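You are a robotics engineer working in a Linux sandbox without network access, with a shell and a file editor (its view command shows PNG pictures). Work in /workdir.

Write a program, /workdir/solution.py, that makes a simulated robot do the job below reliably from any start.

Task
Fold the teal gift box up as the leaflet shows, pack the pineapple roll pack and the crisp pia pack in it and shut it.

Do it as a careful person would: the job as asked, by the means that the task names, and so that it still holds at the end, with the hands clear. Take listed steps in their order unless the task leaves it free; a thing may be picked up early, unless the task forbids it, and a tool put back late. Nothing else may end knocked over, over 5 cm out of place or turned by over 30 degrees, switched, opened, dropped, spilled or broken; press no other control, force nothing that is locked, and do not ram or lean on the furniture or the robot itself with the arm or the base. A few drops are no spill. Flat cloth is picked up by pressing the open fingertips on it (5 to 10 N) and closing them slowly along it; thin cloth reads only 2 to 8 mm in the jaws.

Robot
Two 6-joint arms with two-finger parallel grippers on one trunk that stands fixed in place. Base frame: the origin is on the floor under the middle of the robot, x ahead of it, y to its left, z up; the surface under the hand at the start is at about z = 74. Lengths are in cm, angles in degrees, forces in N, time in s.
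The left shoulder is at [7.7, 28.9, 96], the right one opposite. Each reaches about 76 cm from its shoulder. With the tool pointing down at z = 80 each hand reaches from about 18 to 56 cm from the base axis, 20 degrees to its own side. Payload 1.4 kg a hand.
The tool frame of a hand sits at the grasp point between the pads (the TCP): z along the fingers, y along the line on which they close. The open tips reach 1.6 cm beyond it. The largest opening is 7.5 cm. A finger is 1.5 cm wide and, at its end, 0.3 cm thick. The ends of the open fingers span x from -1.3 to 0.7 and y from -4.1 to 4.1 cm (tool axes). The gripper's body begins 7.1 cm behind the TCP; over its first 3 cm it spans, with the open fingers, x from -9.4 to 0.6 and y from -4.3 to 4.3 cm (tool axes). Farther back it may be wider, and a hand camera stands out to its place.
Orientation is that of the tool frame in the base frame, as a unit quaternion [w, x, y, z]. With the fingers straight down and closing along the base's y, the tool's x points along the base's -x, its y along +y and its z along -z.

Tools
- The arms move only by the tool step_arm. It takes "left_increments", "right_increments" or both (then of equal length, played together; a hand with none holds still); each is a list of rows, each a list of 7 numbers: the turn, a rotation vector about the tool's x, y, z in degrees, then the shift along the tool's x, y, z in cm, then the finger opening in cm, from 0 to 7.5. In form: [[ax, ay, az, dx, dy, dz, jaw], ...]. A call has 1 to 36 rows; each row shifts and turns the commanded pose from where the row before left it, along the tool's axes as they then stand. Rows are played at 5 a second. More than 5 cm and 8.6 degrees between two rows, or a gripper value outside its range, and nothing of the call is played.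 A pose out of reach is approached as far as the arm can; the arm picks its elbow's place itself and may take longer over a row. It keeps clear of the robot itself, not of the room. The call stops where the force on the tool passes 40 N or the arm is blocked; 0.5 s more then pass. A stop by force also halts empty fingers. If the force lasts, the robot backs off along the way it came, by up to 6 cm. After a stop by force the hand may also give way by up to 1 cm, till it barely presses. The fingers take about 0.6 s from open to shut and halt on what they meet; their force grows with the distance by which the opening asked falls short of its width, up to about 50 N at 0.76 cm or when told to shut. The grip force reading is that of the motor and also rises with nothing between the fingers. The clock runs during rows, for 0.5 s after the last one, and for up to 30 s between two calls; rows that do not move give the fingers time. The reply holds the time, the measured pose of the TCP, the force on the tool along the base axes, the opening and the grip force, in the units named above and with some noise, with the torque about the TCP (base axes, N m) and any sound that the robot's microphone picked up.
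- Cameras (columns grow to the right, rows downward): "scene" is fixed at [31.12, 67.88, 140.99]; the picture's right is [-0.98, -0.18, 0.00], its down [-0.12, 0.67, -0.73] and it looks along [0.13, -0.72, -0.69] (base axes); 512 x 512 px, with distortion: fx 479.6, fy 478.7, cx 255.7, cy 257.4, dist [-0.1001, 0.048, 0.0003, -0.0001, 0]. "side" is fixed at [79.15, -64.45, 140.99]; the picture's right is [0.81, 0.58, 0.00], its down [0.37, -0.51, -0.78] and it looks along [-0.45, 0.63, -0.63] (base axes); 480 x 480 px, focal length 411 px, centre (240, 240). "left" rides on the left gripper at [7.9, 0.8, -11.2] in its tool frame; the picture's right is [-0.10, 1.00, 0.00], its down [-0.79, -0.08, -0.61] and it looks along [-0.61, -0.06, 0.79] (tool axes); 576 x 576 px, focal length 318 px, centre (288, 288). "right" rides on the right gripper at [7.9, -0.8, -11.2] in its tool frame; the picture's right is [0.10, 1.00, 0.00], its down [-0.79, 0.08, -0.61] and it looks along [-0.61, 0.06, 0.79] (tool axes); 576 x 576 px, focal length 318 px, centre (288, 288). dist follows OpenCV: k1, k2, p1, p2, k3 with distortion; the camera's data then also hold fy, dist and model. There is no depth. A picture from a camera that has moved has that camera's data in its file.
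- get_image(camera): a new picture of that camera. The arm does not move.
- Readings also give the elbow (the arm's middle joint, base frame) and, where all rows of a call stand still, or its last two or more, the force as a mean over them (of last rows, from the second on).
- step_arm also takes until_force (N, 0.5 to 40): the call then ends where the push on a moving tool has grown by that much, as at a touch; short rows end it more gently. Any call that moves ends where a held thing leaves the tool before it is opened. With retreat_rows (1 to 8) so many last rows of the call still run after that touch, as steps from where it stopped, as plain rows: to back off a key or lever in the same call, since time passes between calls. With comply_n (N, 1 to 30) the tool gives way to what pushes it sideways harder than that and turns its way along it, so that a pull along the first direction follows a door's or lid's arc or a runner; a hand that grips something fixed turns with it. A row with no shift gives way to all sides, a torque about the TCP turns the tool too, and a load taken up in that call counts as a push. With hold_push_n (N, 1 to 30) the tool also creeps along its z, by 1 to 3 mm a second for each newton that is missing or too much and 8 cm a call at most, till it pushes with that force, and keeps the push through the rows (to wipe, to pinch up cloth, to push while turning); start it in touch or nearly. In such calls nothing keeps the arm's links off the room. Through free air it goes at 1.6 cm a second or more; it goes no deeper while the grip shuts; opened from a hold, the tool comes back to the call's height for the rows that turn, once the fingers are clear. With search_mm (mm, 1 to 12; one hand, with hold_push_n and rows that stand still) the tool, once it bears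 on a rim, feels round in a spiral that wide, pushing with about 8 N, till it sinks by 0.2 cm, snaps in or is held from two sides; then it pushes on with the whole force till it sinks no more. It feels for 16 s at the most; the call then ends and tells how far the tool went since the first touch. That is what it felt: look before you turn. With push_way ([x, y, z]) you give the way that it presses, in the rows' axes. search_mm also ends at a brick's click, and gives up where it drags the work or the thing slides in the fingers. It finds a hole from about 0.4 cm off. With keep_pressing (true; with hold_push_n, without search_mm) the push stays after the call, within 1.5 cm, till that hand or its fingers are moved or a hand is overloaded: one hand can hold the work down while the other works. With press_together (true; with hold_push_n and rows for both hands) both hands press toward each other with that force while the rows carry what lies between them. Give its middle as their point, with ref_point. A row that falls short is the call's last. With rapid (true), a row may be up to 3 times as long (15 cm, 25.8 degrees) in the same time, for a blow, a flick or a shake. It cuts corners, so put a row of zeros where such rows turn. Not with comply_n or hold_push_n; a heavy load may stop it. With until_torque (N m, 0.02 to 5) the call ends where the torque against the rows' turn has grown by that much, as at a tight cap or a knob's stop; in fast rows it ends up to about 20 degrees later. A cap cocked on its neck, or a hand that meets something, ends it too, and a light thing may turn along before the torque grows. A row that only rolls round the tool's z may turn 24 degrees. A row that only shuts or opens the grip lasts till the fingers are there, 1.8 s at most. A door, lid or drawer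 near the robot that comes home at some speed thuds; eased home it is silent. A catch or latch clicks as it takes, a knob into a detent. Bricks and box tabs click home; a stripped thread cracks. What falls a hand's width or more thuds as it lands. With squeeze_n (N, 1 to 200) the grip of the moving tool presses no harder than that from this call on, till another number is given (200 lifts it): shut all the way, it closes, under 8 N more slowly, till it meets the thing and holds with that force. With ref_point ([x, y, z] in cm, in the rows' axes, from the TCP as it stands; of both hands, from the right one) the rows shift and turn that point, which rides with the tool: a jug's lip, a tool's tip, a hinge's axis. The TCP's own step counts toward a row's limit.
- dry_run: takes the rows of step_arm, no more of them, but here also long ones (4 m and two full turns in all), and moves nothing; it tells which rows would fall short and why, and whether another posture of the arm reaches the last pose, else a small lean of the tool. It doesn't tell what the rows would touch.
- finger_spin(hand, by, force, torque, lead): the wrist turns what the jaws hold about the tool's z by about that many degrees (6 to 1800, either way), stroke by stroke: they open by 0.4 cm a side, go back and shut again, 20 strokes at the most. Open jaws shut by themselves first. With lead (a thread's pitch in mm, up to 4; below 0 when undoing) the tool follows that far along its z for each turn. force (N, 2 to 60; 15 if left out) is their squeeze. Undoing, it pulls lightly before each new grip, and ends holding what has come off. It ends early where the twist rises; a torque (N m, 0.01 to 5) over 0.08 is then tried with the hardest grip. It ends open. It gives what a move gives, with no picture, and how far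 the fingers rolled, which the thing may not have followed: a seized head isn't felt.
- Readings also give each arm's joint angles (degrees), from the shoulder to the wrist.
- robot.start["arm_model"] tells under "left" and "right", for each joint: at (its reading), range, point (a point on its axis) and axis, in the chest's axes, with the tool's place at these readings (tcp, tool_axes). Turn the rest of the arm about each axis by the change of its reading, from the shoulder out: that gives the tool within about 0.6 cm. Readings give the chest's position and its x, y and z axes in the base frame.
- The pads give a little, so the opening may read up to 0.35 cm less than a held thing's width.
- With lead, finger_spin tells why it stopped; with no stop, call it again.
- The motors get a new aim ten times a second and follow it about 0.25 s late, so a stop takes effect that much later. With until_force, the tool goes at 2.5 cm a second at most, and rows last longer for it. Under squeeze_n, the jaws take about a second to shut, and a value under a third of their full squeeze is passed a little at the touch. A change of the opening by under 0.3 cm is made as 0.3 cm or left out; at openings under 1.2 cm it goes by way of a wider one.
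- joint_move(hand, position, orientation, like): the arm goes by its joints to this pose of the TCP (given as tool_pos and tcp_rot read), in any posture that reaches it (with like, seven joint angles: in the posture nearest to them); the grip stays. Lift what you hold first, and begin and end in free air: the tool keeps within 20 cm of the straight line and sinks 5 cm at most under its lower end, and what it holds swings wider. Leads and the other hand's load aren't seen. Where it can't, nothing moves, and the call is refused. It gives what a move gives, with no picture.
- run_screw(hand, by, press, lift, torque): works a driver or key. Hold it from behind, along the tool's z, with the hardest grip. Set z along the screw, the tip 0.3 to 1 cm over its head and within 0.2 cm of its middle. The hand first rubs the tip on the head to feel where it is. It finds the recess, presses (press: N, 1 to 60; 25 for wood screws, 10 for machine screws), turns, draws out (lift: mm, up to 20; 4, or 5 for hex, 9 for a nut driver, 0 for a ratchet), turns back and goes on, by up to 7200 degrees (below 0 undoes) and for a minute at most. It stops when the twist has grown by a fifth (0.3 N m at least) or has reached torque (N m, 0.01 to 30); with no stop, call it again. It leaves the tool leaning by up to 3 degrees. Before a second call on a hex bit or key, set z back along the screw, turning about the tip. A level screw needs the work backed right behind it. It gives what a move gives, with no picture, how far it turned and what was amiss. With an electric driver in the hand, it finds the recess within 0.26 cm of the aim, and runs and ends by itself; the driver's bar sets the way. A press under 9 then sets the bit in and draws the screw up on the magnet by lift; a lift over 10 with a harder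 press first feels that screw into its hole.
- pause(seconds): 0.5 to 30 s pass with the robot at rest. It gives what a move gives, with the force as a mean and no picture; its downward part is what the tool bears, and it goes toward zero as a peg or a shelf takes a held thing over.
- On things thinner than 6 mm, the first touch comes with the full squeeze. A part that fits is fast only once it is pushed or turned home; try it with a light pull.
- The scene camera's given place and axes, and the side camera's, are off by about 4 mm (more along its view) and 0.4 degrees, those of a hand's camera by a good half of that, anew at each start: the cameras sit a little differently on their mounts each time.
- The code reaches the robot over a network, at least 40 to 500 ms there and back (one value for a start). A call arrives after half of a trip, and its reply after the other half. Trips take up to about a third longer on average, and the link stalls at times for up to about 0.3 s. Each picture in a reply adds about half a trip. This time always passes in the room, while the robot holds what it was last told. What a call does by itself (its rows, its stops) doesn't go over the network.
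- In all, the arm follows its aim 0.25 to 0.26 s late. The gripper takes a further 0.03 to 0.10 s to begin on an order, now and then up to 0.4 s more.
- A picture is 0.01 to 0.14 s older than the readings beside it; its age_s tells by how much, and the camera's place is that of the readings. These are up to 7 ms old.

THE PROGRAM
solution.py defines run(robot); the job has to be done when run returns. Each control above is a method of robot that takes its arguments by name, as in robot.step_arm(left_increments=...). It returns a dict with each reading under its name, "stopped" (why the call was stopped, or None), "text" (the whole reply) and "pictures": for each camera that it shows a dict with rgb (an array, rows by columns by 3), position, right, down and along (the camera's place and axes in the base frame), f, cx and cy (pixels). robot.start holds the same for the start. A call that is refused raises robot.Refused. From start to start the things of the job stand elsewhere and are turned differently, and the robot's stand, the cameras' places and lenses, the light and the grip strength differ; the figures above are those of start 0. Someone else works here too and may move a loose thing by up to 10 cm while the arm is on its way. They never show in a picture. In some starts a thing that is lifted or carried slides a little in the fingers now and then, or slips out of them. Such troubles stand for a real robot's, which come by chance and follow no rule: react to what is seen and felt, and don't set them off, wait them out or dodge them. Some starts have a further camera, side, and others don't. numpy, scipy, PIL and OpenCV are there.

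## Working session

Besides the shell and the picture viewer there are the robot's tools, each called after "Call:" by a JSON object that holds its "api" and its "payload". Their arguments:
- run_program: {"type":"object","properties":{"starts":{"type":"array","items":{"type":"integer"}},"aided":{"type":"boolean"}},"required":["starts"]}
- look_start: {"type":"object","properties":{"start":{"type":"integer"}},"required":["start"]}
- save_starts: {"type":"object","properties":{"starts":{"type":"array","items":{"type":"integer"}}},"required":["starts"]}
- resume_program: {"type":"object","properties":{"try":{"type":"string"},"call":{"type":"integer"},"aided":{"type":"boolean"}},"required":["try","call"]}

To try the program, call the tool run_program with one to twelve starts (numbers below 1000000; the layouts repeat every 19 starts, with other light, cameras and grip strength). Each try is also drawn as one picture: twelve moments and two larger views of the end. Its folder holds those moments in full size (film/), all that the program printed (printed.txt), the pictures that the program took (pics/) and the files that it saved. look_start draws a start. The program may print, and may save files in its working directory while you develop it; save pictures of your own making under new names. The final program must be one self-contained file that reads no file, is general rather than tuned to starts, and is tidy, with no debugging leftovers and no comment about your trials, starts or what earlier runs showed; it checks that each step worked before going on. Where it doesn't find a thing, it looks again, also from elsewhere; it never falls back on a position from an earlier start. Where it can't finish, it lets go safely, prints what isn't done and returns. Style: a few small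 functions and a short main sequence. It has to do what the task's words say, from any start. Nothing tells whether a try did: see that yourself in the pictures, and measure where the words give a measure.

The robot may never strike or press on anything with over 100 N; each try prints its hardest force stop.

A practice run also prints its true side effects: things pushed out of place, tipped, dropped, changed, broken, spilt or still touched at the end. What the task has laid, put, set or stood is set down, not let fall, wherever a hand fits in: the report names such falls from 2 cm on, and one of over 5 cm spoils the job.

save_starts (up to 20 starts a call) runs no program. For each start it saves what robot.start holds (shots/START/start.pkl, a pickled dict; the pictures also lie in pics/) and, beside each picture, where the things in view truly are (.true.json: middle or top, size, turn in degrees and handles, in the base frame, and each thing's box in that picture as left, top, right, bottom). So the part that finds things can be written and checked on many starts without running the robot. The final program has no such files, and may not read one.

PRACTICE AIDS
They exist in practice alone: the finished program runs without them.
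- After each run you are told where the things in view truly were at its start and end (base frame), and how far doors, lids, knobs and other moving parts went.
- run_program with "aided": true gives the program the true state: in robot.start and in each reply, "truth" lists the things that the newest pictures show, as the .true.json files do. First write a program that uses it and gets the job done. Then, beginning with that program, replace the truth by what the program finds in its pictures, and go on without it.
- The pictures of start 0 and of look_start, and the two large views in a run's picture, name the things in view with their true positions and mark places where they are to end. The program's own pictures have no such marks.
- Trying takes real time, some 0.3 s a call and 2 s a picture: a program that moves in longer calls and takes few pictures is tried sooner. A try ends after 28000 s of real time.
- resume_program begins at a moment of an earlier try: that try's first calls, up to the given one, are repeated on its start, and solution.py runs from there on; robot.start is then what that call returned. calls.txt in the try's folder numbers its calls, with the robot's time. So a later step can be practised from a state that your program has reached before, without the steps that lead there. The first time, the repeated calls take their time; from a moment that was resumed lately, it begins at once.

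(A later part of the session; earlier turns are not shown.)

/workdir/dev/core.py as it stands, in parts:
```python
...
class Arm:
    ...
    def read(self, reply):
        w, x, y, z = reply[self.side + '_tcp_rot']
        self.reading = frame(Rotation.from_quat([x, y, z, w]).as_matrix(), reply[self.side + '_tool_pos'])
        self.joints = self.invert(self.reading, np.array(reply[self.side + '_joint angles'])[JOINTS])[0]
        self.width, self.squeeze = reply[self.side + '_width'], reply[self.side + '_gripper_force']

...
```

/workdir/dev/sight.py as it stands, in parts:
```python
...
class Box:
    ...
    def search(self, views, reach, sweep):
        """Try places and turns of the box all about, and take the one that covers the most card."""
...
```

View /tmp/a.png

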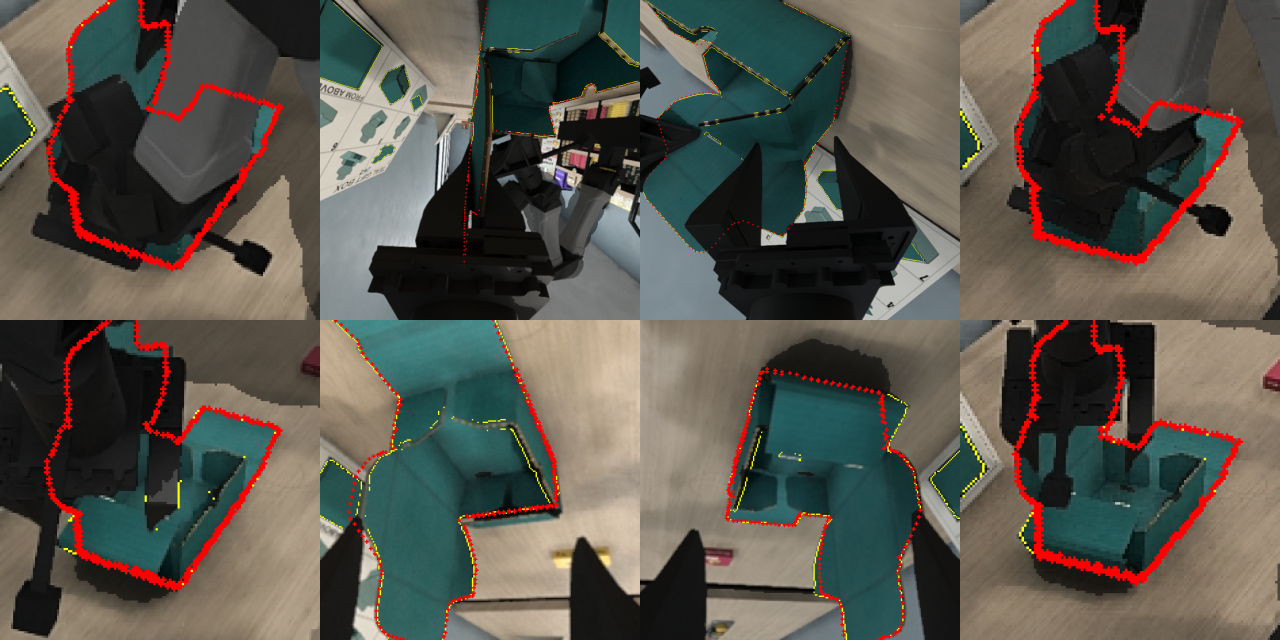

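```bash
cd /workdir; cat > dev/latch.py <<'E'
import re,glob,sys
for d in sorted(sum((glob.glob(f'/workdir/runs/{r}_start*') for r in sys.argv[1:]),[])):
    L=open(d+'/log.txt').read().split('\n'); o=''; on=False
    for i,l in enumerate(L):
        if 'follow' in l and 'lean_lid' in L[i-1]: on=True; o+='\n'+d[14:]+' '+l.split()[3]+' '+' '.join(re.findall(r' ([FB]=\S+)',L[i-1]))+' '; continue
        if on and 'withdraw' in l: on=False
        m=re.search(r'at \[(.*?)\] err.* w (\S+) F \[(.*?)\]',l)
        if on and m and float(m[2].split('/')[0])<2.5: o+=f"| y{abs(float(m[1].split()[1]))} z{m[1].split()[2]} {m[2]} fz{m[3].split()[2][:-1]} "+'*'*l.count('click')
    print(o,end='')
E
dev/py dev/latch.py 111 112
```

```text
111_start10 L F=89. B=89. | y7.2 z2. 1.89/26 fz2 | y7.1 z1.8 1.39/32 fz11 **| y7.1 z2. 1.29/29 fz1 
111_start10 R F=89. B=88 | y7.1 z1.9 2.02/27 fz2 | y7.1 z1.7 1.44/32 fz11 **| y7.1 z2. 1.33/28 fz1 
111_start12 L F=89. B=89. | y7.3 z1.8 1.87/26 fz2 | y7.5 z1.6 1.47/36 fz11 **| y7.5 z1.9 1.36/30 fz1 
111_start12 R F=89 B=88. | y7.4 z1.8 1.71/26 fz3 | y7.1 z1.7 1.38/34 fz9 **| y7.0 z1.9 1.25/28 fz0 
111_start15 L F=88. B=88. | y7.7 z1.7 0.88/22 fz0 | y7.3 z1.6 1.42/37 fz11 **| y7.3 z1.7 1.34/29 fz1 
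111_start15 R F=88 B=88 | y7.7 z1.8 0.88/34 fz1 | y7.3 z1.7 1.40/36 fz12 **| y7.2 z1.8 1.23/33 fz1 
111_start18 L F=86. B=88. | y7.9 z1.8 0.86/32 fz3 | y7.4 z1.5 1.39/33 fz10 **| y7.3 z1.7 1.25/28 fz1 
111_start18 R F=87. B=87 | y7.8 z1.9 0.89/28 fz2 | y7.7 z1.7 1.52/34 fz11 **| y7.6 z1.8 1.39/27 fz1 
111_start3 L F=89. B=88. | y7.7 z1.8 0.86/35 fz1 | y7.5 z1.5 1.47/36 fz11 **| y7.5 z1.7 1.34/29 fz2 
111_start3 R F=89 B=90. | y7.7 z1.8 0.86/35 fz-0 | y6.8 z1.6 1.28/34 fz11 **| y6.9 z1.9 1.22/30 fz-0 
111_start4 L F=89. B=89. | y7.8 z1.7 0.87/35 fz2 | y7.3 z1.5 1.43/35 fz8 **| y7.4 z1.7 1.36/31 fz1 
111_start4 R F=89 B=90 | y7.8 z1.7 0.87/38 fz-1 | y7.4 z1.7 1.43/34 fz11 **| y7.3 z1.7 1.30/32 fz-1 
112_start11 L F=88. B=89. | y7.7 z1.7 0.86/33 fz1 | y7.5 z1.6 1.48/34 fz10 **| y7.5 z1.7 1.44/32 fz2 
112_start11 R F=89 B=91 | y7.2 z1.9 1.84/27 fz3 | y7.0 z1.7 1.43/32 fz12 **| y7.1 z1.9 1.27/29 fz1 
112_start16 L F=89. B=90/87 | y7.8 z1.6 0.86/29 fz-0 | y7.4 z1.5 1.40/36 fz10 | y7.4 z1.6 1.30/31 fz2 | y7.5 z1.5 0.86/38 fz0 | y7.4 z1.4 1.44/35 fz11 | y7.4 z1.5 1.30/27 fz1 | y7.5 z1.5 0.83/54 fz-0 | y6.8 z1.4 1.19/54 fz11 | y6.8 z1.7 1.04/54 fz1 
112_start16 L F=88. B=90/87 | y4.8 z5.9 0.00/41 fz25 | y4.9 z6.2 0.00/42 fz14 | y7.2 z6.1 0.00/16 fz20 | y7.1 z6. 0.00/16 fz24 | y7.2 z6.2 0.00/16 fz14 | y8.5 z6.1 0.00/37 fz20 | y11.0 z0.8 0.00/37 fz5 | y9.8 z1.5 0.00/37 fz-1 
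112_start16 L F=88. B=90. | y7.6 z1.4 0.22/33 fz0 | y7.5 z0.9 0.68/34 fz10 | y7.5 z1.2 0.65/30 fz-0 | y7.7 z1.8 0.22/33 fz2 | y7.8 z1.9 0.76/34 fz13 | y7.9 z2. 0.68/31 fz3 | y7.8 z1.2 0.22/54 fz-0 | y7.5 z1. 0.50/54 fz10 | y7.5 z1.4 0.43/54 fz2 
112_start17 L F=89. B=87. | y7.8 z1.9 0.87/38 fz1 | y7.3 z1.6 1.46/35 fz11 **| y7.3 z1.8 1.34/28 fz0 
112_start17 R F=89 B=88 | y7.8 z1.8 0.93/19 fz-2 | y7.2 z1.6 1.43/36 fz11 **| y7.3 z1.8 1.34/30 fz1 
112_start6 L F=89. B=88. | y7.7 z1.7 0.89/38 fz0 | y7.5 z1.5 1.51/35 fz11 **| y7.6 z1.8 1.42/30 fz0 
112_start6 R F=88 B=90 | y7.3 z1.9 1.73/24 fz2 | y7.6 z1.8 1.51/32 fz12 **| y7.5 z1.9 1.39/28 fz2 
112_start8 L F=88/85 B=87. | y7.8 z1.9 0.92/17 fz1 | y7.6 z1.7 1.47/32 fz12 **| y7.7 z1.9 1.40/29 fz2 
112_start8 R F=89. B=86 | y7.9 z1.8 0.87/32 fz1 | y7.6 z1.6 1.50/32 fz12 **| y7.6 z1.8 1.40/27 fz1 
112_start9 L F=89/87 B=87. | y7.9 z1.9 0.86/32 fz2 | y7.7 z1.6 1.52/35 fz12 **| y7.7 z1.8 1.42/29 fz1 
112_start9 R F=91 B=88. | y7.7 z1.9 0.86/32 fz-1 | y6.9 z1.7 1.36/35 fz10 **| y7.0 z1.9 1.30/31 fz2 
```

```bash
cd /workdir && wc dev/core.py dev/model.py dev/sight.py dev/job.py && cat dev/job.py
```

```text
  278  1539 12884 dev/core.py
   41   266  2001 dev/model.py
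  368  2334 19728 dev/sight.py
  671  3932 30549 dev/job.py
 1358  8071 65162 total
from sight import *

PACKS = {'yellow': 'pineapple roll pack', 'red': 'crisp pia pack'}
PACK_GRIP = {'yellow': 4.9, 'red': 5.1}
SURVEY = [((-70, 15, -30), (38, 22, 9)), ((-50, 50, -45), (32, 12, 9)), ((-10, 55, -15), (40, 14, 11)),
          ((10, -10, -15), (40, 14, 17)), ((-80, 0, 0), (46, 22, 17)), ((-80, 50, 45), (42, 20, 13))]

EAR_WAYS = {  # x, y, z, heading, pitch, lean
    'back': [(9.7, 12.4, 3.3, -90, 60, 20), (6.3, 12.3, 3.3, -90, 60, 18), (4, 11.5, 3.1, -88, 58, 13), (2.5, 10, 2.8, -77, 53, 9),
             (2.2, 8.2, 2.7, -65, 50, 5), (2.5, 6.4, 2.5, -55, 50, 5), (3.4, 5.2, 2.2, -45, 50, 5)],
    'front': [(-9, 12.2, 1.3, -90, 48, 22), (-5.6, 12.2, 1.3, -90, 48, 22), (-4, 11.6, 1.8, -90, 48, 18), (-2.9, 10.2, 2.6, -90, 50, 10),
              (-2.6, 8.3, 2.9, -90, 50, 3), (-3, 6.4, 2.7, -90, 50, 0), (-4, 5.1, 2.3, -90, 50, 0)]}
SIDE_RISE = [  # y, z, lean, opening, inward force, upward force
    (17.2, 3.3, 45, 0, .8, .5), (15.8, 5.6, 45, 0, .6, .6), (13.8, 7.5, 42, 3.5, .7, .5), (11.4, 8.8, 42, 6, .8, .2),
    (8.6, 9.3, 42, 6.5, 1, -.2), (6.25, 9.05, 42, 6.5, 1.2, -.8)]
SIDE_ROLL = [(5.1, 8.3, 38, 6, 1.1, -1.6), (4.25, 7.1, 28, 5.6, .4, -2), (3.8, 5.4, 18, 5.3, -.3, -2.2), (4.15, 3.35, 8, 4.65, 0, -2),
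             (4.85, 2.15, 3, 3.9, 0, -1.5), (5.7, 1.6, 0, 3, 0, -1)]
LATCHED = {'outer': 89.6, 'top': 81, 'inner': 98.5, 'front ear': 90, 'back ear': 90}
WING_WAY = [  # x, y, heading, lean
    (8.6, 11.1, -90, 0), (5.6, 11.1, -90, 0), (3.7, 10.6, -85, 5), (2.6, 9.3, -75, 5),
    (2.4, 7.4, -65, 5), (2.7, 5.6, -55, 5), (3.3, 4.7, -50, 5), (4.15, 4.1, -45, 5)]


def sided(hand, point, heading, pitch, lean=0, aside=0.):
    """A pose that is given for the left hand, mirrored for the right."""
    return hand_at(np.multiply(point, (1, hand.sign, 1)), attitude(hand.sign * heading, pitch, hand.sign * lean), hand.sign * aside)


def pinch(hand, x, y, slant, off=0.):
    """The tool pose, on the flat blank, that takes a panel by its faces from the hand's side and the blank's end."""
    end, out, cosine, sine = np.sign(x) * EX, hand.sign * EY, np.cos(np.radians(slant)), np.sin(np.radians(slant))
    along, across = -cosine * end - sine * out, cosine * out - sine * end
    return hand_at((x, hand.sign * y, CARD / 2 + off), np.c_[across, np.cross(along, across), along])


def crease(length, angle):
    """The moment in N cm that bends a crease of this length to an angle."""
    return .022 * length * min(angle, .37 * angle + 8.2)


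def easiest(hand, options, poses):
    """The first option whose poses the arm reaches with ease, or else the one that it reaches best."""
    return max(options, key=lambda option: min(5, *map(hand.leeway, poses(option))))


def rest_pose(hand):
    return sided(hand, (34, 25, TABLE + 23), -65, 35)


def withdraw(*hands):
    play({hand: hand.plan(moved(hand.goal, z=max(TABLE + 15 - hand.goal[2, 3], 0)), rest_pose(hand), jaw=[hand.jaw, OPEN], step=4, rest=3)
          for hand in hands}, squeeze_n=200)
    for hand in hands:
        if hand.astray:
            hand.realign()


def clamp(hand, panel, squeeze):
    hand.grip(0, squeeze)
    if hand.width < .08:
        raise Trouble(f'the {panel} is not between the fingers')


def back_off(hand):
    """Let go where the hand stands and leave along the fingers."""
    hand.rebase()
    here = hand.goal
    for pose in here, moved(here @ frame(origin=-4 * EZ), z=2):
        with suppress(Trouble):
            hand.move(pose, jaw=min(hand.width + 1.5, OPEN), rest=3)
    with suppress(Trouble):
        withdraw(hand)


def insist(box, task, done, action, *hands, tries=4):
    """Repeat an action of these hands until the pictures show that it has worked."""
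    for _ in range(tries):
        if done():
            return
        try:
            action(box, *hands)
        except Trouble as trouble:
            print(f'Trouble while trying to {task}: {trouble}')
            for hand in hands:
                back_off(hand)
            box.look({name: max(angle, -5) for name, angle in box.folds.items() if abs(angle) > 8}, loose=1.5)
    if not done():
        raise Trouble(f'could not {task}')


def survey(box, *hands):
    """Find the blank, and learn from pictures of it where the hands and cameras truly are."""
    first = [box.view(camera, picture) for camera, picture in box.robot.start['pictures'].items()]
    play({hand: hand.plan(rest_pose(hand), jaw=OPEN, step=4, rest=3) for hand in hands})
    box.photograph()
    for side in box.hands:
        box.mounts[side] = finger_mount([view for view in first + box.views if view.camera == side], box.given_mounts[side])
    box.state[:3] = 38, 0, 0
    box.search(first + box.views, 25, 180)
    box.look(loose=1.5, creep=0, reaches=(40, 25, 16, 10, 6, 4, 3))
    if not box.fits():
        raise Trouble('the blank is not to be seen')
    middle = np.clip(apply(box.pose, 5 * EX)[1], -9, 9)
    for angles, point in SURVEY:
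        play({hand: hand.plan(moved(sided(hand, point, *angles), y=middle, z=TABLE), step=4, rest=5) for hand in hands})
        box.look(loose=0, creep=0, reaches=(25, 16, 10, 6, 4, 3), cameras=box.hands)
        box.calibrate_hands()
    box.calibrate_hands(final=True)
    withdraw(*hands)


def seek_pack(box, colour):
    """Where a pack lies on the table. If it does not show, the hands look for it on their sides."""
    for point in None, (36, 32, 18), (48, 28, 18), (28, 42, 18):
        if point:
            play({hand: hand.plan(moved(sided(hand, point, 0, 15), z=TABLE), step=4, rest=3) for hand in box.hands.values()})
        box.photograph()
        pack = find_pack(box.views, colour)
        if pack is not None:
            return pack
    raise Trouble(f'the {PACKS[colour]} is not to be seen')


def pack_grip(pack, height, pitch=31, lean=0):
    return pack @ hand_at((np.interp(pitch, (-20, 0), (1.5, -1.4)), 0, height), attitude(0, pitch, lean))


def grip_gently(hand, width):
    """Close to a set width. The fingers go by whole millimetres, and would go on if they then stood wider than asked."""
    for aim in width, width - .1:
        hand.grip(5.8, rest=2)
        hand.grip(hand.width - round(hand.width - aim, 1) + .038, rest=2)
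        if hand.squeeze > .4:
            return True
    return False


def take_pack(box, hand, colour, pack, leans):
    """Grip a pack across its width, at the first pitch and lean that the arm reaches. Gives the tool's pose on the pack."""
    for _ in range(4):
        grips = [(end, lean) for lean in leans for end in (pack, pack @ frame(turn(EZ, 180)))]
        pack, lean = easiest(hand, grips, lambda grip: [pack_grip(grip[0], z, *grip[1]) for z in (.5, 9)])
        hand.move(moved(hand.goal, z=max(TABLE + 10 - hand.goal[2, 3], 0)), pack_grip(pack, 10, *lean), pack_grip(pack, 4, *lean), jaw=OPEN, squeeze=200)
        hand.settle(.2, 2)
        box.photograph([hand.side])
        seen = fit_pack(box.views, colour, pack)
        if seen is not None and gap(seen, pack)[0] < 2 and gap(seen, pack)[1] < 15:
            hand.move(pack_grip(seen, 3.5, *lean), pack_grip(seen, .5, *lean), step=1.5)
            hand.settle(.3, 1)
            if grip_gently(hand, PACK_GRIP[colour]):
                return hand_at(apply(np.linalg.inv(seen), hand.tip()) * (1, 0, 1), attitude(0, *lean))
            hand.grip(OPEN)
        hand.move(pack_grip(pack, 12, *lean))
        pack = seek_pack(box, colour)
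    raise Trouble(f'cannot grip the {PACKS[colour]}')


def park_packs(box, left, right):
    """Lay the packs to either side, out of the way of the folding."""
    packs = {colour: seek_pack(box, colour) for colour in PACKS}
    for hand, colour in zip((right, left), sorted(packs, key=lambda colour: packs[colour][1, 3])):
        spot = place(38, 40 * hand.sign, 0)

        def parked():
            packs[colour] = seek_pack(box, colour)
            return gap(packs[colour], spot)[0] < 2.5 and abs(packs[colour][1, 0]) < .4

        def park(box, hand):
            grasp = take_pack(box, hand, colour, packs[colour], [(pitch, lean) for lean in (0, 12, -12) for pitch in (31, 15, 42, 0, -10, -20)])
            hand.move(moved(hand.goal, z=1.4), moved(spot @ grasp, z=1.4))
            hand.move(moved(spot @ grasp, z=-.1), step=.5, push=-EZ)
            hand.grip(OPEN)
            withdraw(hand)

        insist(box, f'lay the {PACKS[colour]} aside', parked, park, hand)


def shift_blank(box, *hands):
    """Draw the flat blank square before the robot, with the fingertips as pegs in the notches behind the back ears."""
    def peg(hand, pose, y, z):
        point = apply(pose, (12.3 + .4 * (y - 9), hand.sign * y, z))
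        ahead, aside, _ = point - hand.pivots[0]
        return hand_at(point, attitude(np.degrees(np.arctan2(aside, ahead)), np.interp(np.hypot(ahead, aside), (38, 60), (22, 46))))

    def skim(hand, pose, y):
        """A fingertip that is pushed ahead would dig in, so it goes a little higher."""
        way = (peg(hand, pose, y, 0) - hand.goal)[:2, 3]
        ahead = way @ hand.goal[:2, 2] / np.linalg.norm(way) / np.linalg.norm(hand.goal[:2, 2])
        return hand.plan(peg(hand, pose, y, lift[hand] + .35 * max(ahead, 0)), step=.7)

    play({hand: hand.plan(peg(hand, box.pose, 11, 8), jaw=0, rest=3) for hand in hands})
    box.look()
    start, lift = box.pose, dict.fromkeys(hands, -.2)
    goal = place(np.clip(min(apply(start, [(12.2, 8.7, 0), (12.2, -8.7, 0)])[:, 0]) - 12.7, 28.5, 35), 0, 0)
    play({hand: hand.plan(peg(hand, start, 11, 6), peg(hand, start, 11, 1.2))
          + hand.plan(peg(hand, start, 11, -.5), step=.4, rest=3) for hand in hands})
    for hand in hands:
        hand.level(TABLE)
    length = max(gap(peg(hand, start, 8.7, 0), peg(hand, goal, 8.7, 0))[0] for hand in hands)
    for stop in [(start, 9.9)] + [(blend(start, goal, share), 8.7) for share in np.linspace(0, 1 + .5 / length, int(length / 1.5) + 2)]:
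        play({hand: skim(hand, *stop) for hand in hands})
        for hand in hands:
            lift[hand] = max(lift[hand] + .8 * (TABLE + .12 - hand.tip()[2]) + .2 * max(hand.lag() - 1.2, 0), -.6)
    play({hand: hand.plan(peg(hand, goal, 9.5, .8), peg(hand, goal, 10.5, 8), rest=3) for hand in hands})
    withdraw(*hands)
    box.look(dict(x=goal[0, 3], y=0, yaw=0))


def pry(box, hand, flap, edge, out, heading, pitch, top, least):
    """Lift a flat flap to a height: one finger stands behind its crease while the other draws its edge up."""
    side, foot = np.sign(turn(EZ, heading) @ EY @ out), np.array([*edge, CARD]) + out * (.7 - OPEN)
    pitch = easiest(hand, pitch + np.arange(0, 16, 5),
                    lambda pitch: [box.pose @ hand_at(foot, attitude(heading, pitch, side * lift), -side * 3.4) for lift in (-6, top)])

    def at(z, lift, width=OPEN):
        return box.pose @ hand_at(foot + z * EZ, attitude(heading, pitch, side * lift), -side * width / 2)

    def lever(box, hand):
        hand.move(at(7, -1.5), jaw=OPEN, squeeze=200, rest=3)
        box.look()
        hand.move(at(5, -1.5), at(1.2, -1.5))
        hand.settle()
        hand.move(at(.1, -1.5), at(0, -1.5), push=[-3 * EZ, -25 * EZ], step=.5)
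        hand.move(at(0, 1.5, 6.8), push=-25 * EZ, jaw=0, swing=.5, squeeze=4)
        hand.move(at(0, top, 6.7), push=-25 * EZ, swing=3, squeeze=8)
        hand.move(at(.2, top, 6.6), at(2, top), at(8, top / 2), jaw=OPEN, squeeze=200, rest=3)
        box.look({flap: max(box[flap], 14)})

    insist(box, f'lift the {flap} flap', lambda: box.height(flap) > least, lever, hand, tries=6)
    withdraw(hand)


def pry_front(box):
    hand = box.hands['left' if box['yaw'] > 4 else 'right']
    pry(box, hand, 'front', (-11.85, 3.5 * hand.sign), -EX, -90 * hand.sign, 15, 38, 1.7)


def set_up(box, left, right):
    """Bring the blank within reach. If its front may then overhang the table, that is lifted first."""
    box.look(creep=0)
    if box['x'] > 37:
        pry_front(box)
    insist(box, 'slide the blank into place', lambda: 27.5 < box['x'] < 36.3 and abs(box['y']) < 2.5 and abs(box['yaw']) < 7,
           shift_blank, left, right, tries=6)


def lift_back(box, hand, helper):
    """Slip a finger under the raised wing and lift the lid, and the back wall with it, while the helper holds the base."""
    def at(wall, y, x=15.75, z=-.1, lid=0):
        return box.pose @ hand_at(apply(panel_pose('lid', {'back': wall, 'lid': lid}), (x, y, z)), attitude(0, max(10 - wall / 5, 0), -55))

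    def hold(z):
        return box.pose @ hand_at((-1.8, -4, z), attitude(80, 30))

    helper.move(hold(7), hold(1.3), jaw=6)
    helper.settle(.4, 1)
    helper.move(hold(.4), hold(.2), push=[-3 * EZ, -15 * EZ], step=.5, rest=3)
    box.look()
    hand.move(at(0, 13.2, 16.25, 7.3), at(0, 13.2, 16.25, 1.3), jaw=0)
    hand.move(at(0, 13, 16.25, .4), step=.5)
    hand.settle()
    hand.move(at(0, 11, 16.25, .4), at(0, 9.8, 16.25, 1.15), at(0, 8.5, 15.95, .85), at(0, 7.2, z=.45), push=-2 * EY, step=.5)
    walls = 8, 15, 22, 32, 42, 55, 68, 80, 92
    forces = [turn(EY, -wall) @ EZ * (crease(16, wall) + 9 * np.cos(np.radians(wall))) / 9.9 - 2 * EY for wall in walls]
    hand.move(*[at(wall, 6.8, lid=wall / 7) for wall in walls], push=forces, step=1)
    hand.settle(.6, 1)
    hand.move(at(75, 6.8), at(55, 7), at(38, 7.3), at(36, 10, z=-.85), at(36, 14, z=-.85))
    helper.move(hold(.6), hold(7))
    withdraw(hand, helper)
    box.look({'back': 40, 'left wing': 20})


def lid_grip(hand, pose, wall, y=5.5, off=0., slant=63):
    return pose @ panel_pose('lid', {'back': wall}) @ pinch(hand, 17.2, y, slant, off)


def carry(box, hand, x, within=(1.3, 5)):
    """Slide the box by its lid until it stands square at this distance before the robot."""
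    def at(pose, wall, *where):
        return hand_at(apply(lid_grip(hand, pose, wall, *where), TIP), lid_grip(hand, pose, max(wall, 60), slant=58 if x > 40 else 66)[:3, :3])

    def slide(box, hand):
        wall = box['back'] + .45 * box['lid']
        lift = .09 * max(60 - wall, 0)
        hand.move(at(box.pose, wall, 13.5, 1), jaw=6.5, squeeze=200)
        hand.move(at(box.pose, wall, 5.5, 1), at(box.pose, wall, 5.5, lift), step=1.5)
        hand.settle(.3, 1)
        clamp(hand, 'lid', 40)
        hand.move(at(goal, 88 if x > 40 else wall, 5.5, lift), step=1)
        hand.settle(.2, 2)
        hand.grip(6.5)
        hand.move(at(goal, wall + 3), at(goal, wall + 3, 13.5), step=1.5)
        withdraw(hand)
        box.look({'x': x, 'y': 0, 'yaw': 0, 'back': wall, 'left wing': 12, 'lid': 2})

    goal = place(x, 0, 0)
    insist(box, 'move the box into reach', lambda: np.less(gap(box.pose, goal), within).all(), slide, hand)


def lift_flaps(box, left, right):
    """Get every panel that has to be taken hold of off the table."""
    def lift(box, *hands):
        pry(box, left, 'left wing', (18.3, 12.35), EY, 0, 30, 38, .65)
< truncated lines 310-326 >
    def near(out):
        return hand_at(apply(at(max(box[wall], 27), out, bent=box[ear]), TIP), at(first)[:3, :3])

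    pose, first = box.pose, max(box[wall], 41)
    hand.move(moved(at(75, 6), z=4), moved(near(3.5), z=2), jaw=2.6, squeeze=200, rest=3)
    box.look()
    pose = box.pose
    hand.move(near(3.5), step=1)
    hand.settle(.2, 2)
    hand.move(near(0), step=1)
    hand.settle(.3, 1)
    for dwell in 20, 30, 30:
        clamp(hand, ear, 30)
        hand.move(*[at(angle, sink=.2) for angle in np.linspace(first, 157, 14)], push=-3 * EZ)
        hand.settle(.2, 1)
        box.robot.pause(seconds=dwell)
        first = least + 2
        hand.move(*[at(angle, sink=.2) for angle in np.linspace(157, first, 8)[1:]], push=-EZ)
        hand.move(at(first), jaw=3.2, rest=4)
        box.look({wall: first, f'left {wall} ear': -10, f'right {wall} ear': -10})
        if box[wall] > least:
            break
    hand.grip(0, 30)
    hand.move(at(leave, sink=.2, bent=-5), push=-3 * EZ, step=1)
    hand.grip(2.6)
    hand.move(at(leave, 4, bent=-5), moved(at(leave, 6, bent=-5), z=5))
    withdraw(hand)
    box.look({wall: leave})


def raise_walls(box, left, right):
    insist(box, 'stand the back wall up', lambda: box['back'] > 70,
           lambda box, hand: twist_wall(box, hand, 'back', pinch(hand, 9.35, 11.2, 58), 18, 76, 82), right)
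    carry(box, left, 42.7)
    insist(box, 'stand the front wall up', lambda: box['front'] > 62,
           lambda box, hand: twist_wall(box, hand, 'front', pinch(hand, -9.45, 11.8, 61), 15, 85, 70), right)


def lean_lid(box, hand, wall):
    hand.move(moved(lid_grip(hand, box.pose, wall), z=-.1), push=-5 * EZ, step=.5)
    hand.settle(.35, 1)
    box.look({'back': wall})


def hold_lid(box, hand, wall):
    """Pinch the standing lid and press the box to the table with it."""
    now = max(box['back'], 74)
    hand.move(lid_grip(hand, box.pose, now, 14, .5), jaw=6, squeeze=200)
    hand.move(lid_grip(hand, box.pose, now, 5.5, .3), lid_grip(hand, box.pose, now), step=1.5)
    hand.settle(.3, 1)
    clamp(hand, 'lid', 50)
    lean_lid(box, hand, wall)


def let_slip(box, hand):
    """Open a pinch and leave to the side."""
    hand.move(hand.goal, rest=2)
    hand.grip(4.5)
    hand.move(moved(hand.goal, *8.5 * hand.sign * box.pose[:3, 1] + EZ))
    withdraw(hand)


def sweep_ear(box, hand, wall):
    """Push an ear in and far over with the fingertips, so that it stays in."""
    way = [box.pose @ sided(hand, stop[:3], *stop[3:]) for stop in EAR_WAYS[wall]]
    inward = -EX if wall == 'back' else EX
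    forces = [crease(5.5, angle) / 4.3 * turn(EZ, -angle * hand.sign * inward[0]) @ inward for angle in (0, 10, 35, 60, 90, 120, 150)]
    hand.move(moved(way[0], y=4 * hand.sign, z=5), way[0], jaw=0, squeeze=200)
    hand.settle(.3, 1)
    hand.move(*way[:5], push=forces[:5], step=1)
    hand.settle(.4, 1)
    hand.move(*way[5:], push=forces[5:], step=1)
    hand.settle(.2, 2)
    box.robot.pause(seconds=2)
    hand.move(*way[5:2:-1], box.pose @ sided(hand, (-1.5 * inward[0], 12, 9), -80, 45), step=1, rest=3)
    box.look({f'{hand.side} {wall} ear': 80, wall: box[wall]})


def nudge_front(box, hand):
    """Push the front wall upright again."""
    def at(x, z):
        return box.pose @ sided(hand, (x, 5, z), -90, 35, 12)

    hand.move(at(-10.5, 10), at(-10, 4), jaw=0)
    hand.move(at(-6.6, 4), step=1, push=EX)
    hand.settle(.3, 1)
    hand.move(at(-8.5, 4.2), at(-9, 10), step=.8, rest=3)
    box.look({'front': 86})


def fold_ears(box, left, right):
    def open_ears():
        return [wall for wall in EAR_WAYS if box[f'{hand.side} {wall} ear'] < 62]

    def sweep(box, hand, helper):
        carry(box, left, 42.5, (2.2, 6))
        hold_lid(box, helper, 81)
        for wall in open_ears():
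            sweep_ear(box, hand, wall)
        withdraw(hand)
        let_slip(box, helper)
        box.look()
        for wall in EAR_WAYS:
            box.measure(f'{hand.side} {wall} ear')

    for hand, helper in (right, left), (left, right):
        insist(box, f'fold the {hand.side} ears in', lambda: not open_ears(), sweep, hand, helper, tries=3)


def roll_side(box, hand, helper):
    """Sweep a side up, roll it over the ears between the fingers, and press its tabs home."""
    def at(y, z, lean, jaw=0, *_):
        deep = np.interp(z, (1.5, 4.6), (1, 0)) * (y < 9)
        return box.pose @ sided(hand, (-2.1 + .8 * deep, y, z), 0, np.interp(y, (14, 19.5), (36 - 5 * deep, 20)), -lean, -jaw / 2)

    def follow(way, step):
        hand.move(*[at(*stop) for stop in way], jaw=[stop[3] for stop in way], push=[(0, -hand.sign * stop[4], stop[5]) for stop in way], step=step)

    hold_lid(box, helper, 88 if box[helper.side + ' outer'] > 80 else 81)
    insist(box, 'push the front wall upright', lambda: box['front'] > 83, nudge_front, hand, tries=3)
    hand.move(moved(at(22.3, 9, 45), x=-3), at(22.3, 5, 45), at(22.3, .9, 45), jaw=0, squeeze=200)
    hand.settle(.2, 2)
    hand.move(at(21.3, .55, 45), at(19.6, .55, 45), at(18.6, 1.4, 45), step=.7)
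    follow(SIDE_RISE, 1)
    box.look({hand.side + ' outer': 88, hand.side + ' top': 10, hand.side + ' inner': 32})
    lean_lid(box, helper, 90)
    follow(SIDE_ROLL, .7)
    hand.settle(.3, 1)
    for squeeze in 32, 40, 50:
        hand.move(at(7.8, 1.6, 0), jaw=0, squeeze=squeeze, rest=8)
        hand.move(at(8, 1.5, -14), push=-8 * EZ, swing=2.5, rest=5)
        hand.move(at(8, 1.7, -12), rest=2)
        hand.move(hand.goal, at(7.7, 1.8, 0), jaw=3, swing=4)
        if hand.clicks > 1:
            break
    withdraw(hand)
    let_slip(box, helper)
    box.look({f'{hand.side} {part}': angle for part, angle in LATCHED.items()})


def fold_sides(box, left, right):
    for hand, helper in (left, right), (right, left):
        carry(box, left, 42.5, (2.2, 6))
        hand.clicks = helper.clicks = 0
        insist(box, f'latch the {hand.side} side', lambda: box[hand.side + ' outer'] > 80 and hand.clicks > 1, roll_side, hand, helper, tries=3)
        box.fix({f'{hand.side} {part}': angle for part, angle in LATCHED.items()})
    box.fix({'front': 89.5, 'back': 89.6})


def put_pack(box, colour, level):
    """Set a pack down in the box, lengthwise and against the back wall, which leaves room for the tuck flap."""
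    def at(x, y, z):
        return box.pose @ moved(grasp, x, hand.sign * y, z)

    pack = seek_pack(box, colour)
    hand = box.hands['left' if pack[1, 3] > box['y'] else 'right']
    grasp = take_pack(box, hand, colour, pack, [(31, 0), (24, 0)])
    if not box.holds(hand.goal):
        hand.move(moved(hand.goal, z=2), at(-2, 18, 3), at(-2, 16, 8.5), at(-2, 4, 8.5), step=2.5, rest=0)
    hand.move(at(0, 0, 7.6), step=2.5)
    hand.settle(.2, 2)
    box.look()
    held = fit_pack(box.views, colour, hand.true_pose() @ np.linalg.inv(grasp), freedom=[0])
    if held is not None:
        grasp = blend(grasp, np.linalg.inv(held) @ hand.true_pose(), .6)
    elif hand.squeeze < .3:
        raise Trouble(f'the {PACKS[colour]} has slipped out of the fingers')
    hand.move(at(.1, 0, 7.2), at(.1, 0, level + 1.3), step=1)
    hand.move(at(.8, 0, level + .3), at(.8, 0, level - .1), step=.4, push=[EX, EX - EZ])
    hand.settle(.4, 1)
    hand.grip(6.4)
    hand.move(at(.4, 0, 7), at(-3, 0, 11), at(-3, 16, 13))
    withdraw(hand)
    box.look()


def fill(box, left, right):
    def packed():
        pack = fit_pack(box.views, colour, moved(box.pose, z=level), least=.3)
        return pack is not None and gap(pack, moved(box.pose, z=level))[0] < 2.6

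    carry(box, left, 40.4)
    box.filled = True
    for colour, level in zip(PACKS, (CARD, CARD + 1.8)):
        insist(box, f'put the {PACKS[colour]} in', packed, lambda box, *hands: put_pack(box, colour, level), left, right)


def tuck_grip(box, hand, lid, tuck):
    """The pose that pinches the tuck flap. The hand follows the flap's turn only until it lies level."""
    def at(lid, tuck):
        return box.pose @ panel_pose('tuck', {'back': 89.6, 'lid': lid, 'tuck': tuck}) @ pinch(hand, 25.4, 4.3, 50)

    return hand_at(apply(at(lid, tuck), TIP), at(0, min(lid + tuck, 88))[:3, :3])


def hold_tuck(box, hand):
    """Pinch the top of the lid and press the box to the table with it."""
    grip = tuck_grip(box, hand, box['lid'], box['tuck'])
    hand.move(moved(grip, -4, 13 * hand.sign), moved(grip, *7 * hand.sign * box.pose[:3, 1]), jaw=5, squeeze=200)
    hand.move(grip, step=1.5)
    hand.settle(.3, 1)
    clamp(hand, 'tuck flap', 50)
    hand.move(moved(hand.goal, z=-.1), push=-4 * EZ, rest=3)
    box.look()


def sweep_wing(box, hand, helper):
    """Push a wing in and hold it far over, so that it stays in."""
    def at(x, y, heading, lean):
        return box.pose @ sided(hand, (x, y, 11.8), heading, 57, lean)

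    hold_tuck(box, helper)
    way = [at(*stop) for stop in WING_WAY]
    forces = [crease(10.7, angle) / 4 * turn(EZ, hand.sign * angle) @ -EX for angle in (0, 10, 35, 60, 90, 120, 138, 155)]
    hand.move(at(3, 17, -90, 0), at(8.6, 15.5, -90, 0), way[0], jaw=0, squeeze=200)
    hand.settle(.3, 1)
    hand.move(*way[:5], push=forces[:5], step=1)
    hand.settle(.3, 1)
    hand.move(*way[5:], push=forces[5:], step=1)
    hand.settle(.2, 2)
    box.robot.pause(seconds=15)
    hand.move(*way[6:3:-1], at(-.5, 8, -70, 5), at(-1, 15, -80, 0), step=1)
    withdraw(hand)
    let_slip(box, helper)
    box.look({hand.side + ' wing': 92})
    box.measure(hand.side + ' wing')


def fold_wings(box, left, right):
    for hand, helper in (right, left), (left, right):
        insist(box, f'fold the {hand.side} wing in', lambda: box[hand.side + ' wing'] > 83, sweep_wing, hand, helper, tries=3)


def bend_tuck(box, hand):
    """Hold the lid upright by its tuck flap, and the flap bent level."""
    hold_tuck(box, hand)
    way = np.linspace((box['lid'], min(box['tuck'], 88 - box['lid'])), (1, 87), 9)[1:]
    hand.move(*[moved(tuck_grip(box, hand, *stop), z=-.1) for stop in way], push=-3 * EZ)
    hand.settle(.3, 1)
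    box.robot.pause(seconds=5)
    box.look({'lid': 1, 'tuck': 85})


def lid_point(panel, x, lid, tuck=0, off=.1):
    return apply(panel_pose(panel, {'back': 89.6, 'lid': lid, 'tuck': tuck}), (x, 2, -off))


def tucked(box):
    return box['lid'] > 63 and box['tuck'] > 74


def back_up(box, hand):
    """Set the fingertips against the back of the box, so that it cannot slide away."""
    def at(x, y, z):
        return box.pose @ sided(hand, (x, y, z), -87, 48, -16)

    hand.move(at(8.5, 17, 9), at(8.5, 1.2, 3.3), jaw=0, squeeze=200)
    hand.move(at(6.3, 1.2, 3.3), step=.5)
    hand.settle(.5, 1)
    box.look()


def astride(box, lid, tuck, jaw=4.4, off=.1):
    """The pose with one fingertip on the tuck flap and the other behind the lid."""
    point = lid_point('tuck', np.interp(tuck, (90, 112), (27.2, 26.9)), lid, tuck, off)
    return box.pose @ hand_at(point, attitude(-90, 52, np.interp(lid, (12, 69), (-8, 29))), -jaw / 2)


def catch_tuck(box, hand, helper):
    """Set a fingertip on the tuck flap. While the lid stands upright, the helper bends the flap for it. Gives both angles."""
    box.measure('tuck')
    upright = box['lid'] < 10
    if upright:
        bend_tuck(box, helper)
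    lid, tuck = box['lid'], 88 if upright else box['tuck']
    hand.move(moved(astride(box, lid, tuck, 5.8, 2), -3, 13, 2), astride(box, lid, tuck, 5.8, 1.2), jaw=5.8, squeeze=200, step=2)
    hand.settle(.25, 2)
    if upright:
        hand.move(astride(box, lid, tuck, 5.8, -.1), step=.4, push=-3 * EZ, rest=3)
        play({helper: helper.plan(helper.goal, jaw=6.5), hand: hand.orders(2) + hand.plan(astride(box, lid + 6, 110, 5.4), jaw=5.4, step=.5, push=-3 * EZ, rest=3)},
             squeeze_n=200)
        helper.move(helper.goal @ frame(origin=-6 * EZ), step=1)
        withdraw(helper)
        return lid + 6, 110
    hand.move(astride(box, lid, tuck, 5.8), astride(box, lid + 8, tuck + 5, 5.8), step=.4, push=-EZ, rest=3)
    return lid + 8, tuck + 5


def guide_tuck(box, hand, helper):
    """Lower the lid between two fingertips: one on the lid, and one that holds the tuck flap in behind the front wall."""
    lid, tuck = catch_tuck(box, hand, helper)
    stages = [(lid + 10, 117)] + [stage for stage in ((35, 117), (54, 117), (69, 114)) if stage[0] > lid + 10]
    for number, stage in enumerate(stages):
        if stage[0] > 42 and helper.jaw:
            back_up(box, helper)
        way, jaws = np.linspace((lid, tuck), stage, 4)[1:], [hand.jaw, min(hand.jaw, 5), 4.4]
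        lid, tuck = stage
        hand.move(*[astride(box, *stop, jaw) for stop, jaw in zip(way, jaws)], jaw=jaws,
                  push=[-3 * turn(EY, -.7 * angle) @ EZ for angle in way[:, 0]], step=.4, rest=3)
        hand.settle(.35, 2)
        if number == 0:
            box.robot.pause(seconds=15)
        box.look({'lid': lid, 'tuck': tuck})
        box.measure('tuck')
        if box['tuck'] < 80 or abs(box['lid'] - lid) > 22:
            raise Trouble('the tuck flap has slipped from the finger')


def shut_lid(box, hand, helper):
    """Lead the tuck flap in and press the lid home."""
    def at(lid, lean=-10, jaw=6., off=.1):
        return box.pose @ hand_at(lid_point('lid', 19.3, lid, off=off), attitude(-90, 52, lean), jaw / 2)

    if tucked(box):
        hand.move(at(box['lid'], -20, off=6), at(box['lid'], -20, off=1), jaw=6, squeeze=200)
    else:
        guide_tuck(box, hand, helper)
        hand.move(at(73, 20, 4.4), at(78, 7, 5.2), jaw=[4.4, 5.2], push=-3 * EZ, step=.3, swing=3, rest=3)
        box.look({'lid': 77, 'tuck': 95})
    if tucked(box):
        hand.move(at(max(box['lid'], 84), -5), at(91), jaw=6, push=[-5 * EZ, -8 * EZ], step=.4, swing=3)
        hand.settle(.2, 1)
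        box.robot.pause(seconds=20)
    hand.move(moved(hand.goal, z=2), moved(hand.goal, z=7), step=1)
    helper.move(moved(helper.goal, x=2), moved(helper.goal, 2, 14 * helper.sign, 5))
    withdraw(hand, helper)
    box.look({'lid': 88, 'tuck': 90} if tucked(box) else {'lid': 50, 'tuck': 62})


def close_box(box, left, right):
    insist(box, 'shut the lid', lambda: box['lid'] > 86, shut_lid, left, right, tries=3)


STEPS = [(survey, 'find the blank'), (park_packs, 'lay the packs aside'), (set_up, 'slide the blank into place'),
         (lift_flaps, 'lift the flaps'), (raise_walls, 'stand the front and back walls up'), (fold_ears, 'fold the ears in'),
         (fold_sides, 'roll the sides over'), (fill, 'put the packs in'), (fold_wings, 'fold the wings in'), (close_box, 'shut the box')]


def run(robot):
    left = Hand(robot, 'left')
    hands = left, left.other
    box = Box(robot, hands)
    for number, (step, _) in enumerate(STEPS):
        try:
            step(box, *hands)
        except (Trouble, robot.Refused) as trouble:
            for hand in hands:
                back_off(hand)
            print(f'Stopped: {trouble}. Not done:', ', '.join(task for _, task in STEPS[number:]))
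            return
    print('The box is folded, packed and shut.')
```

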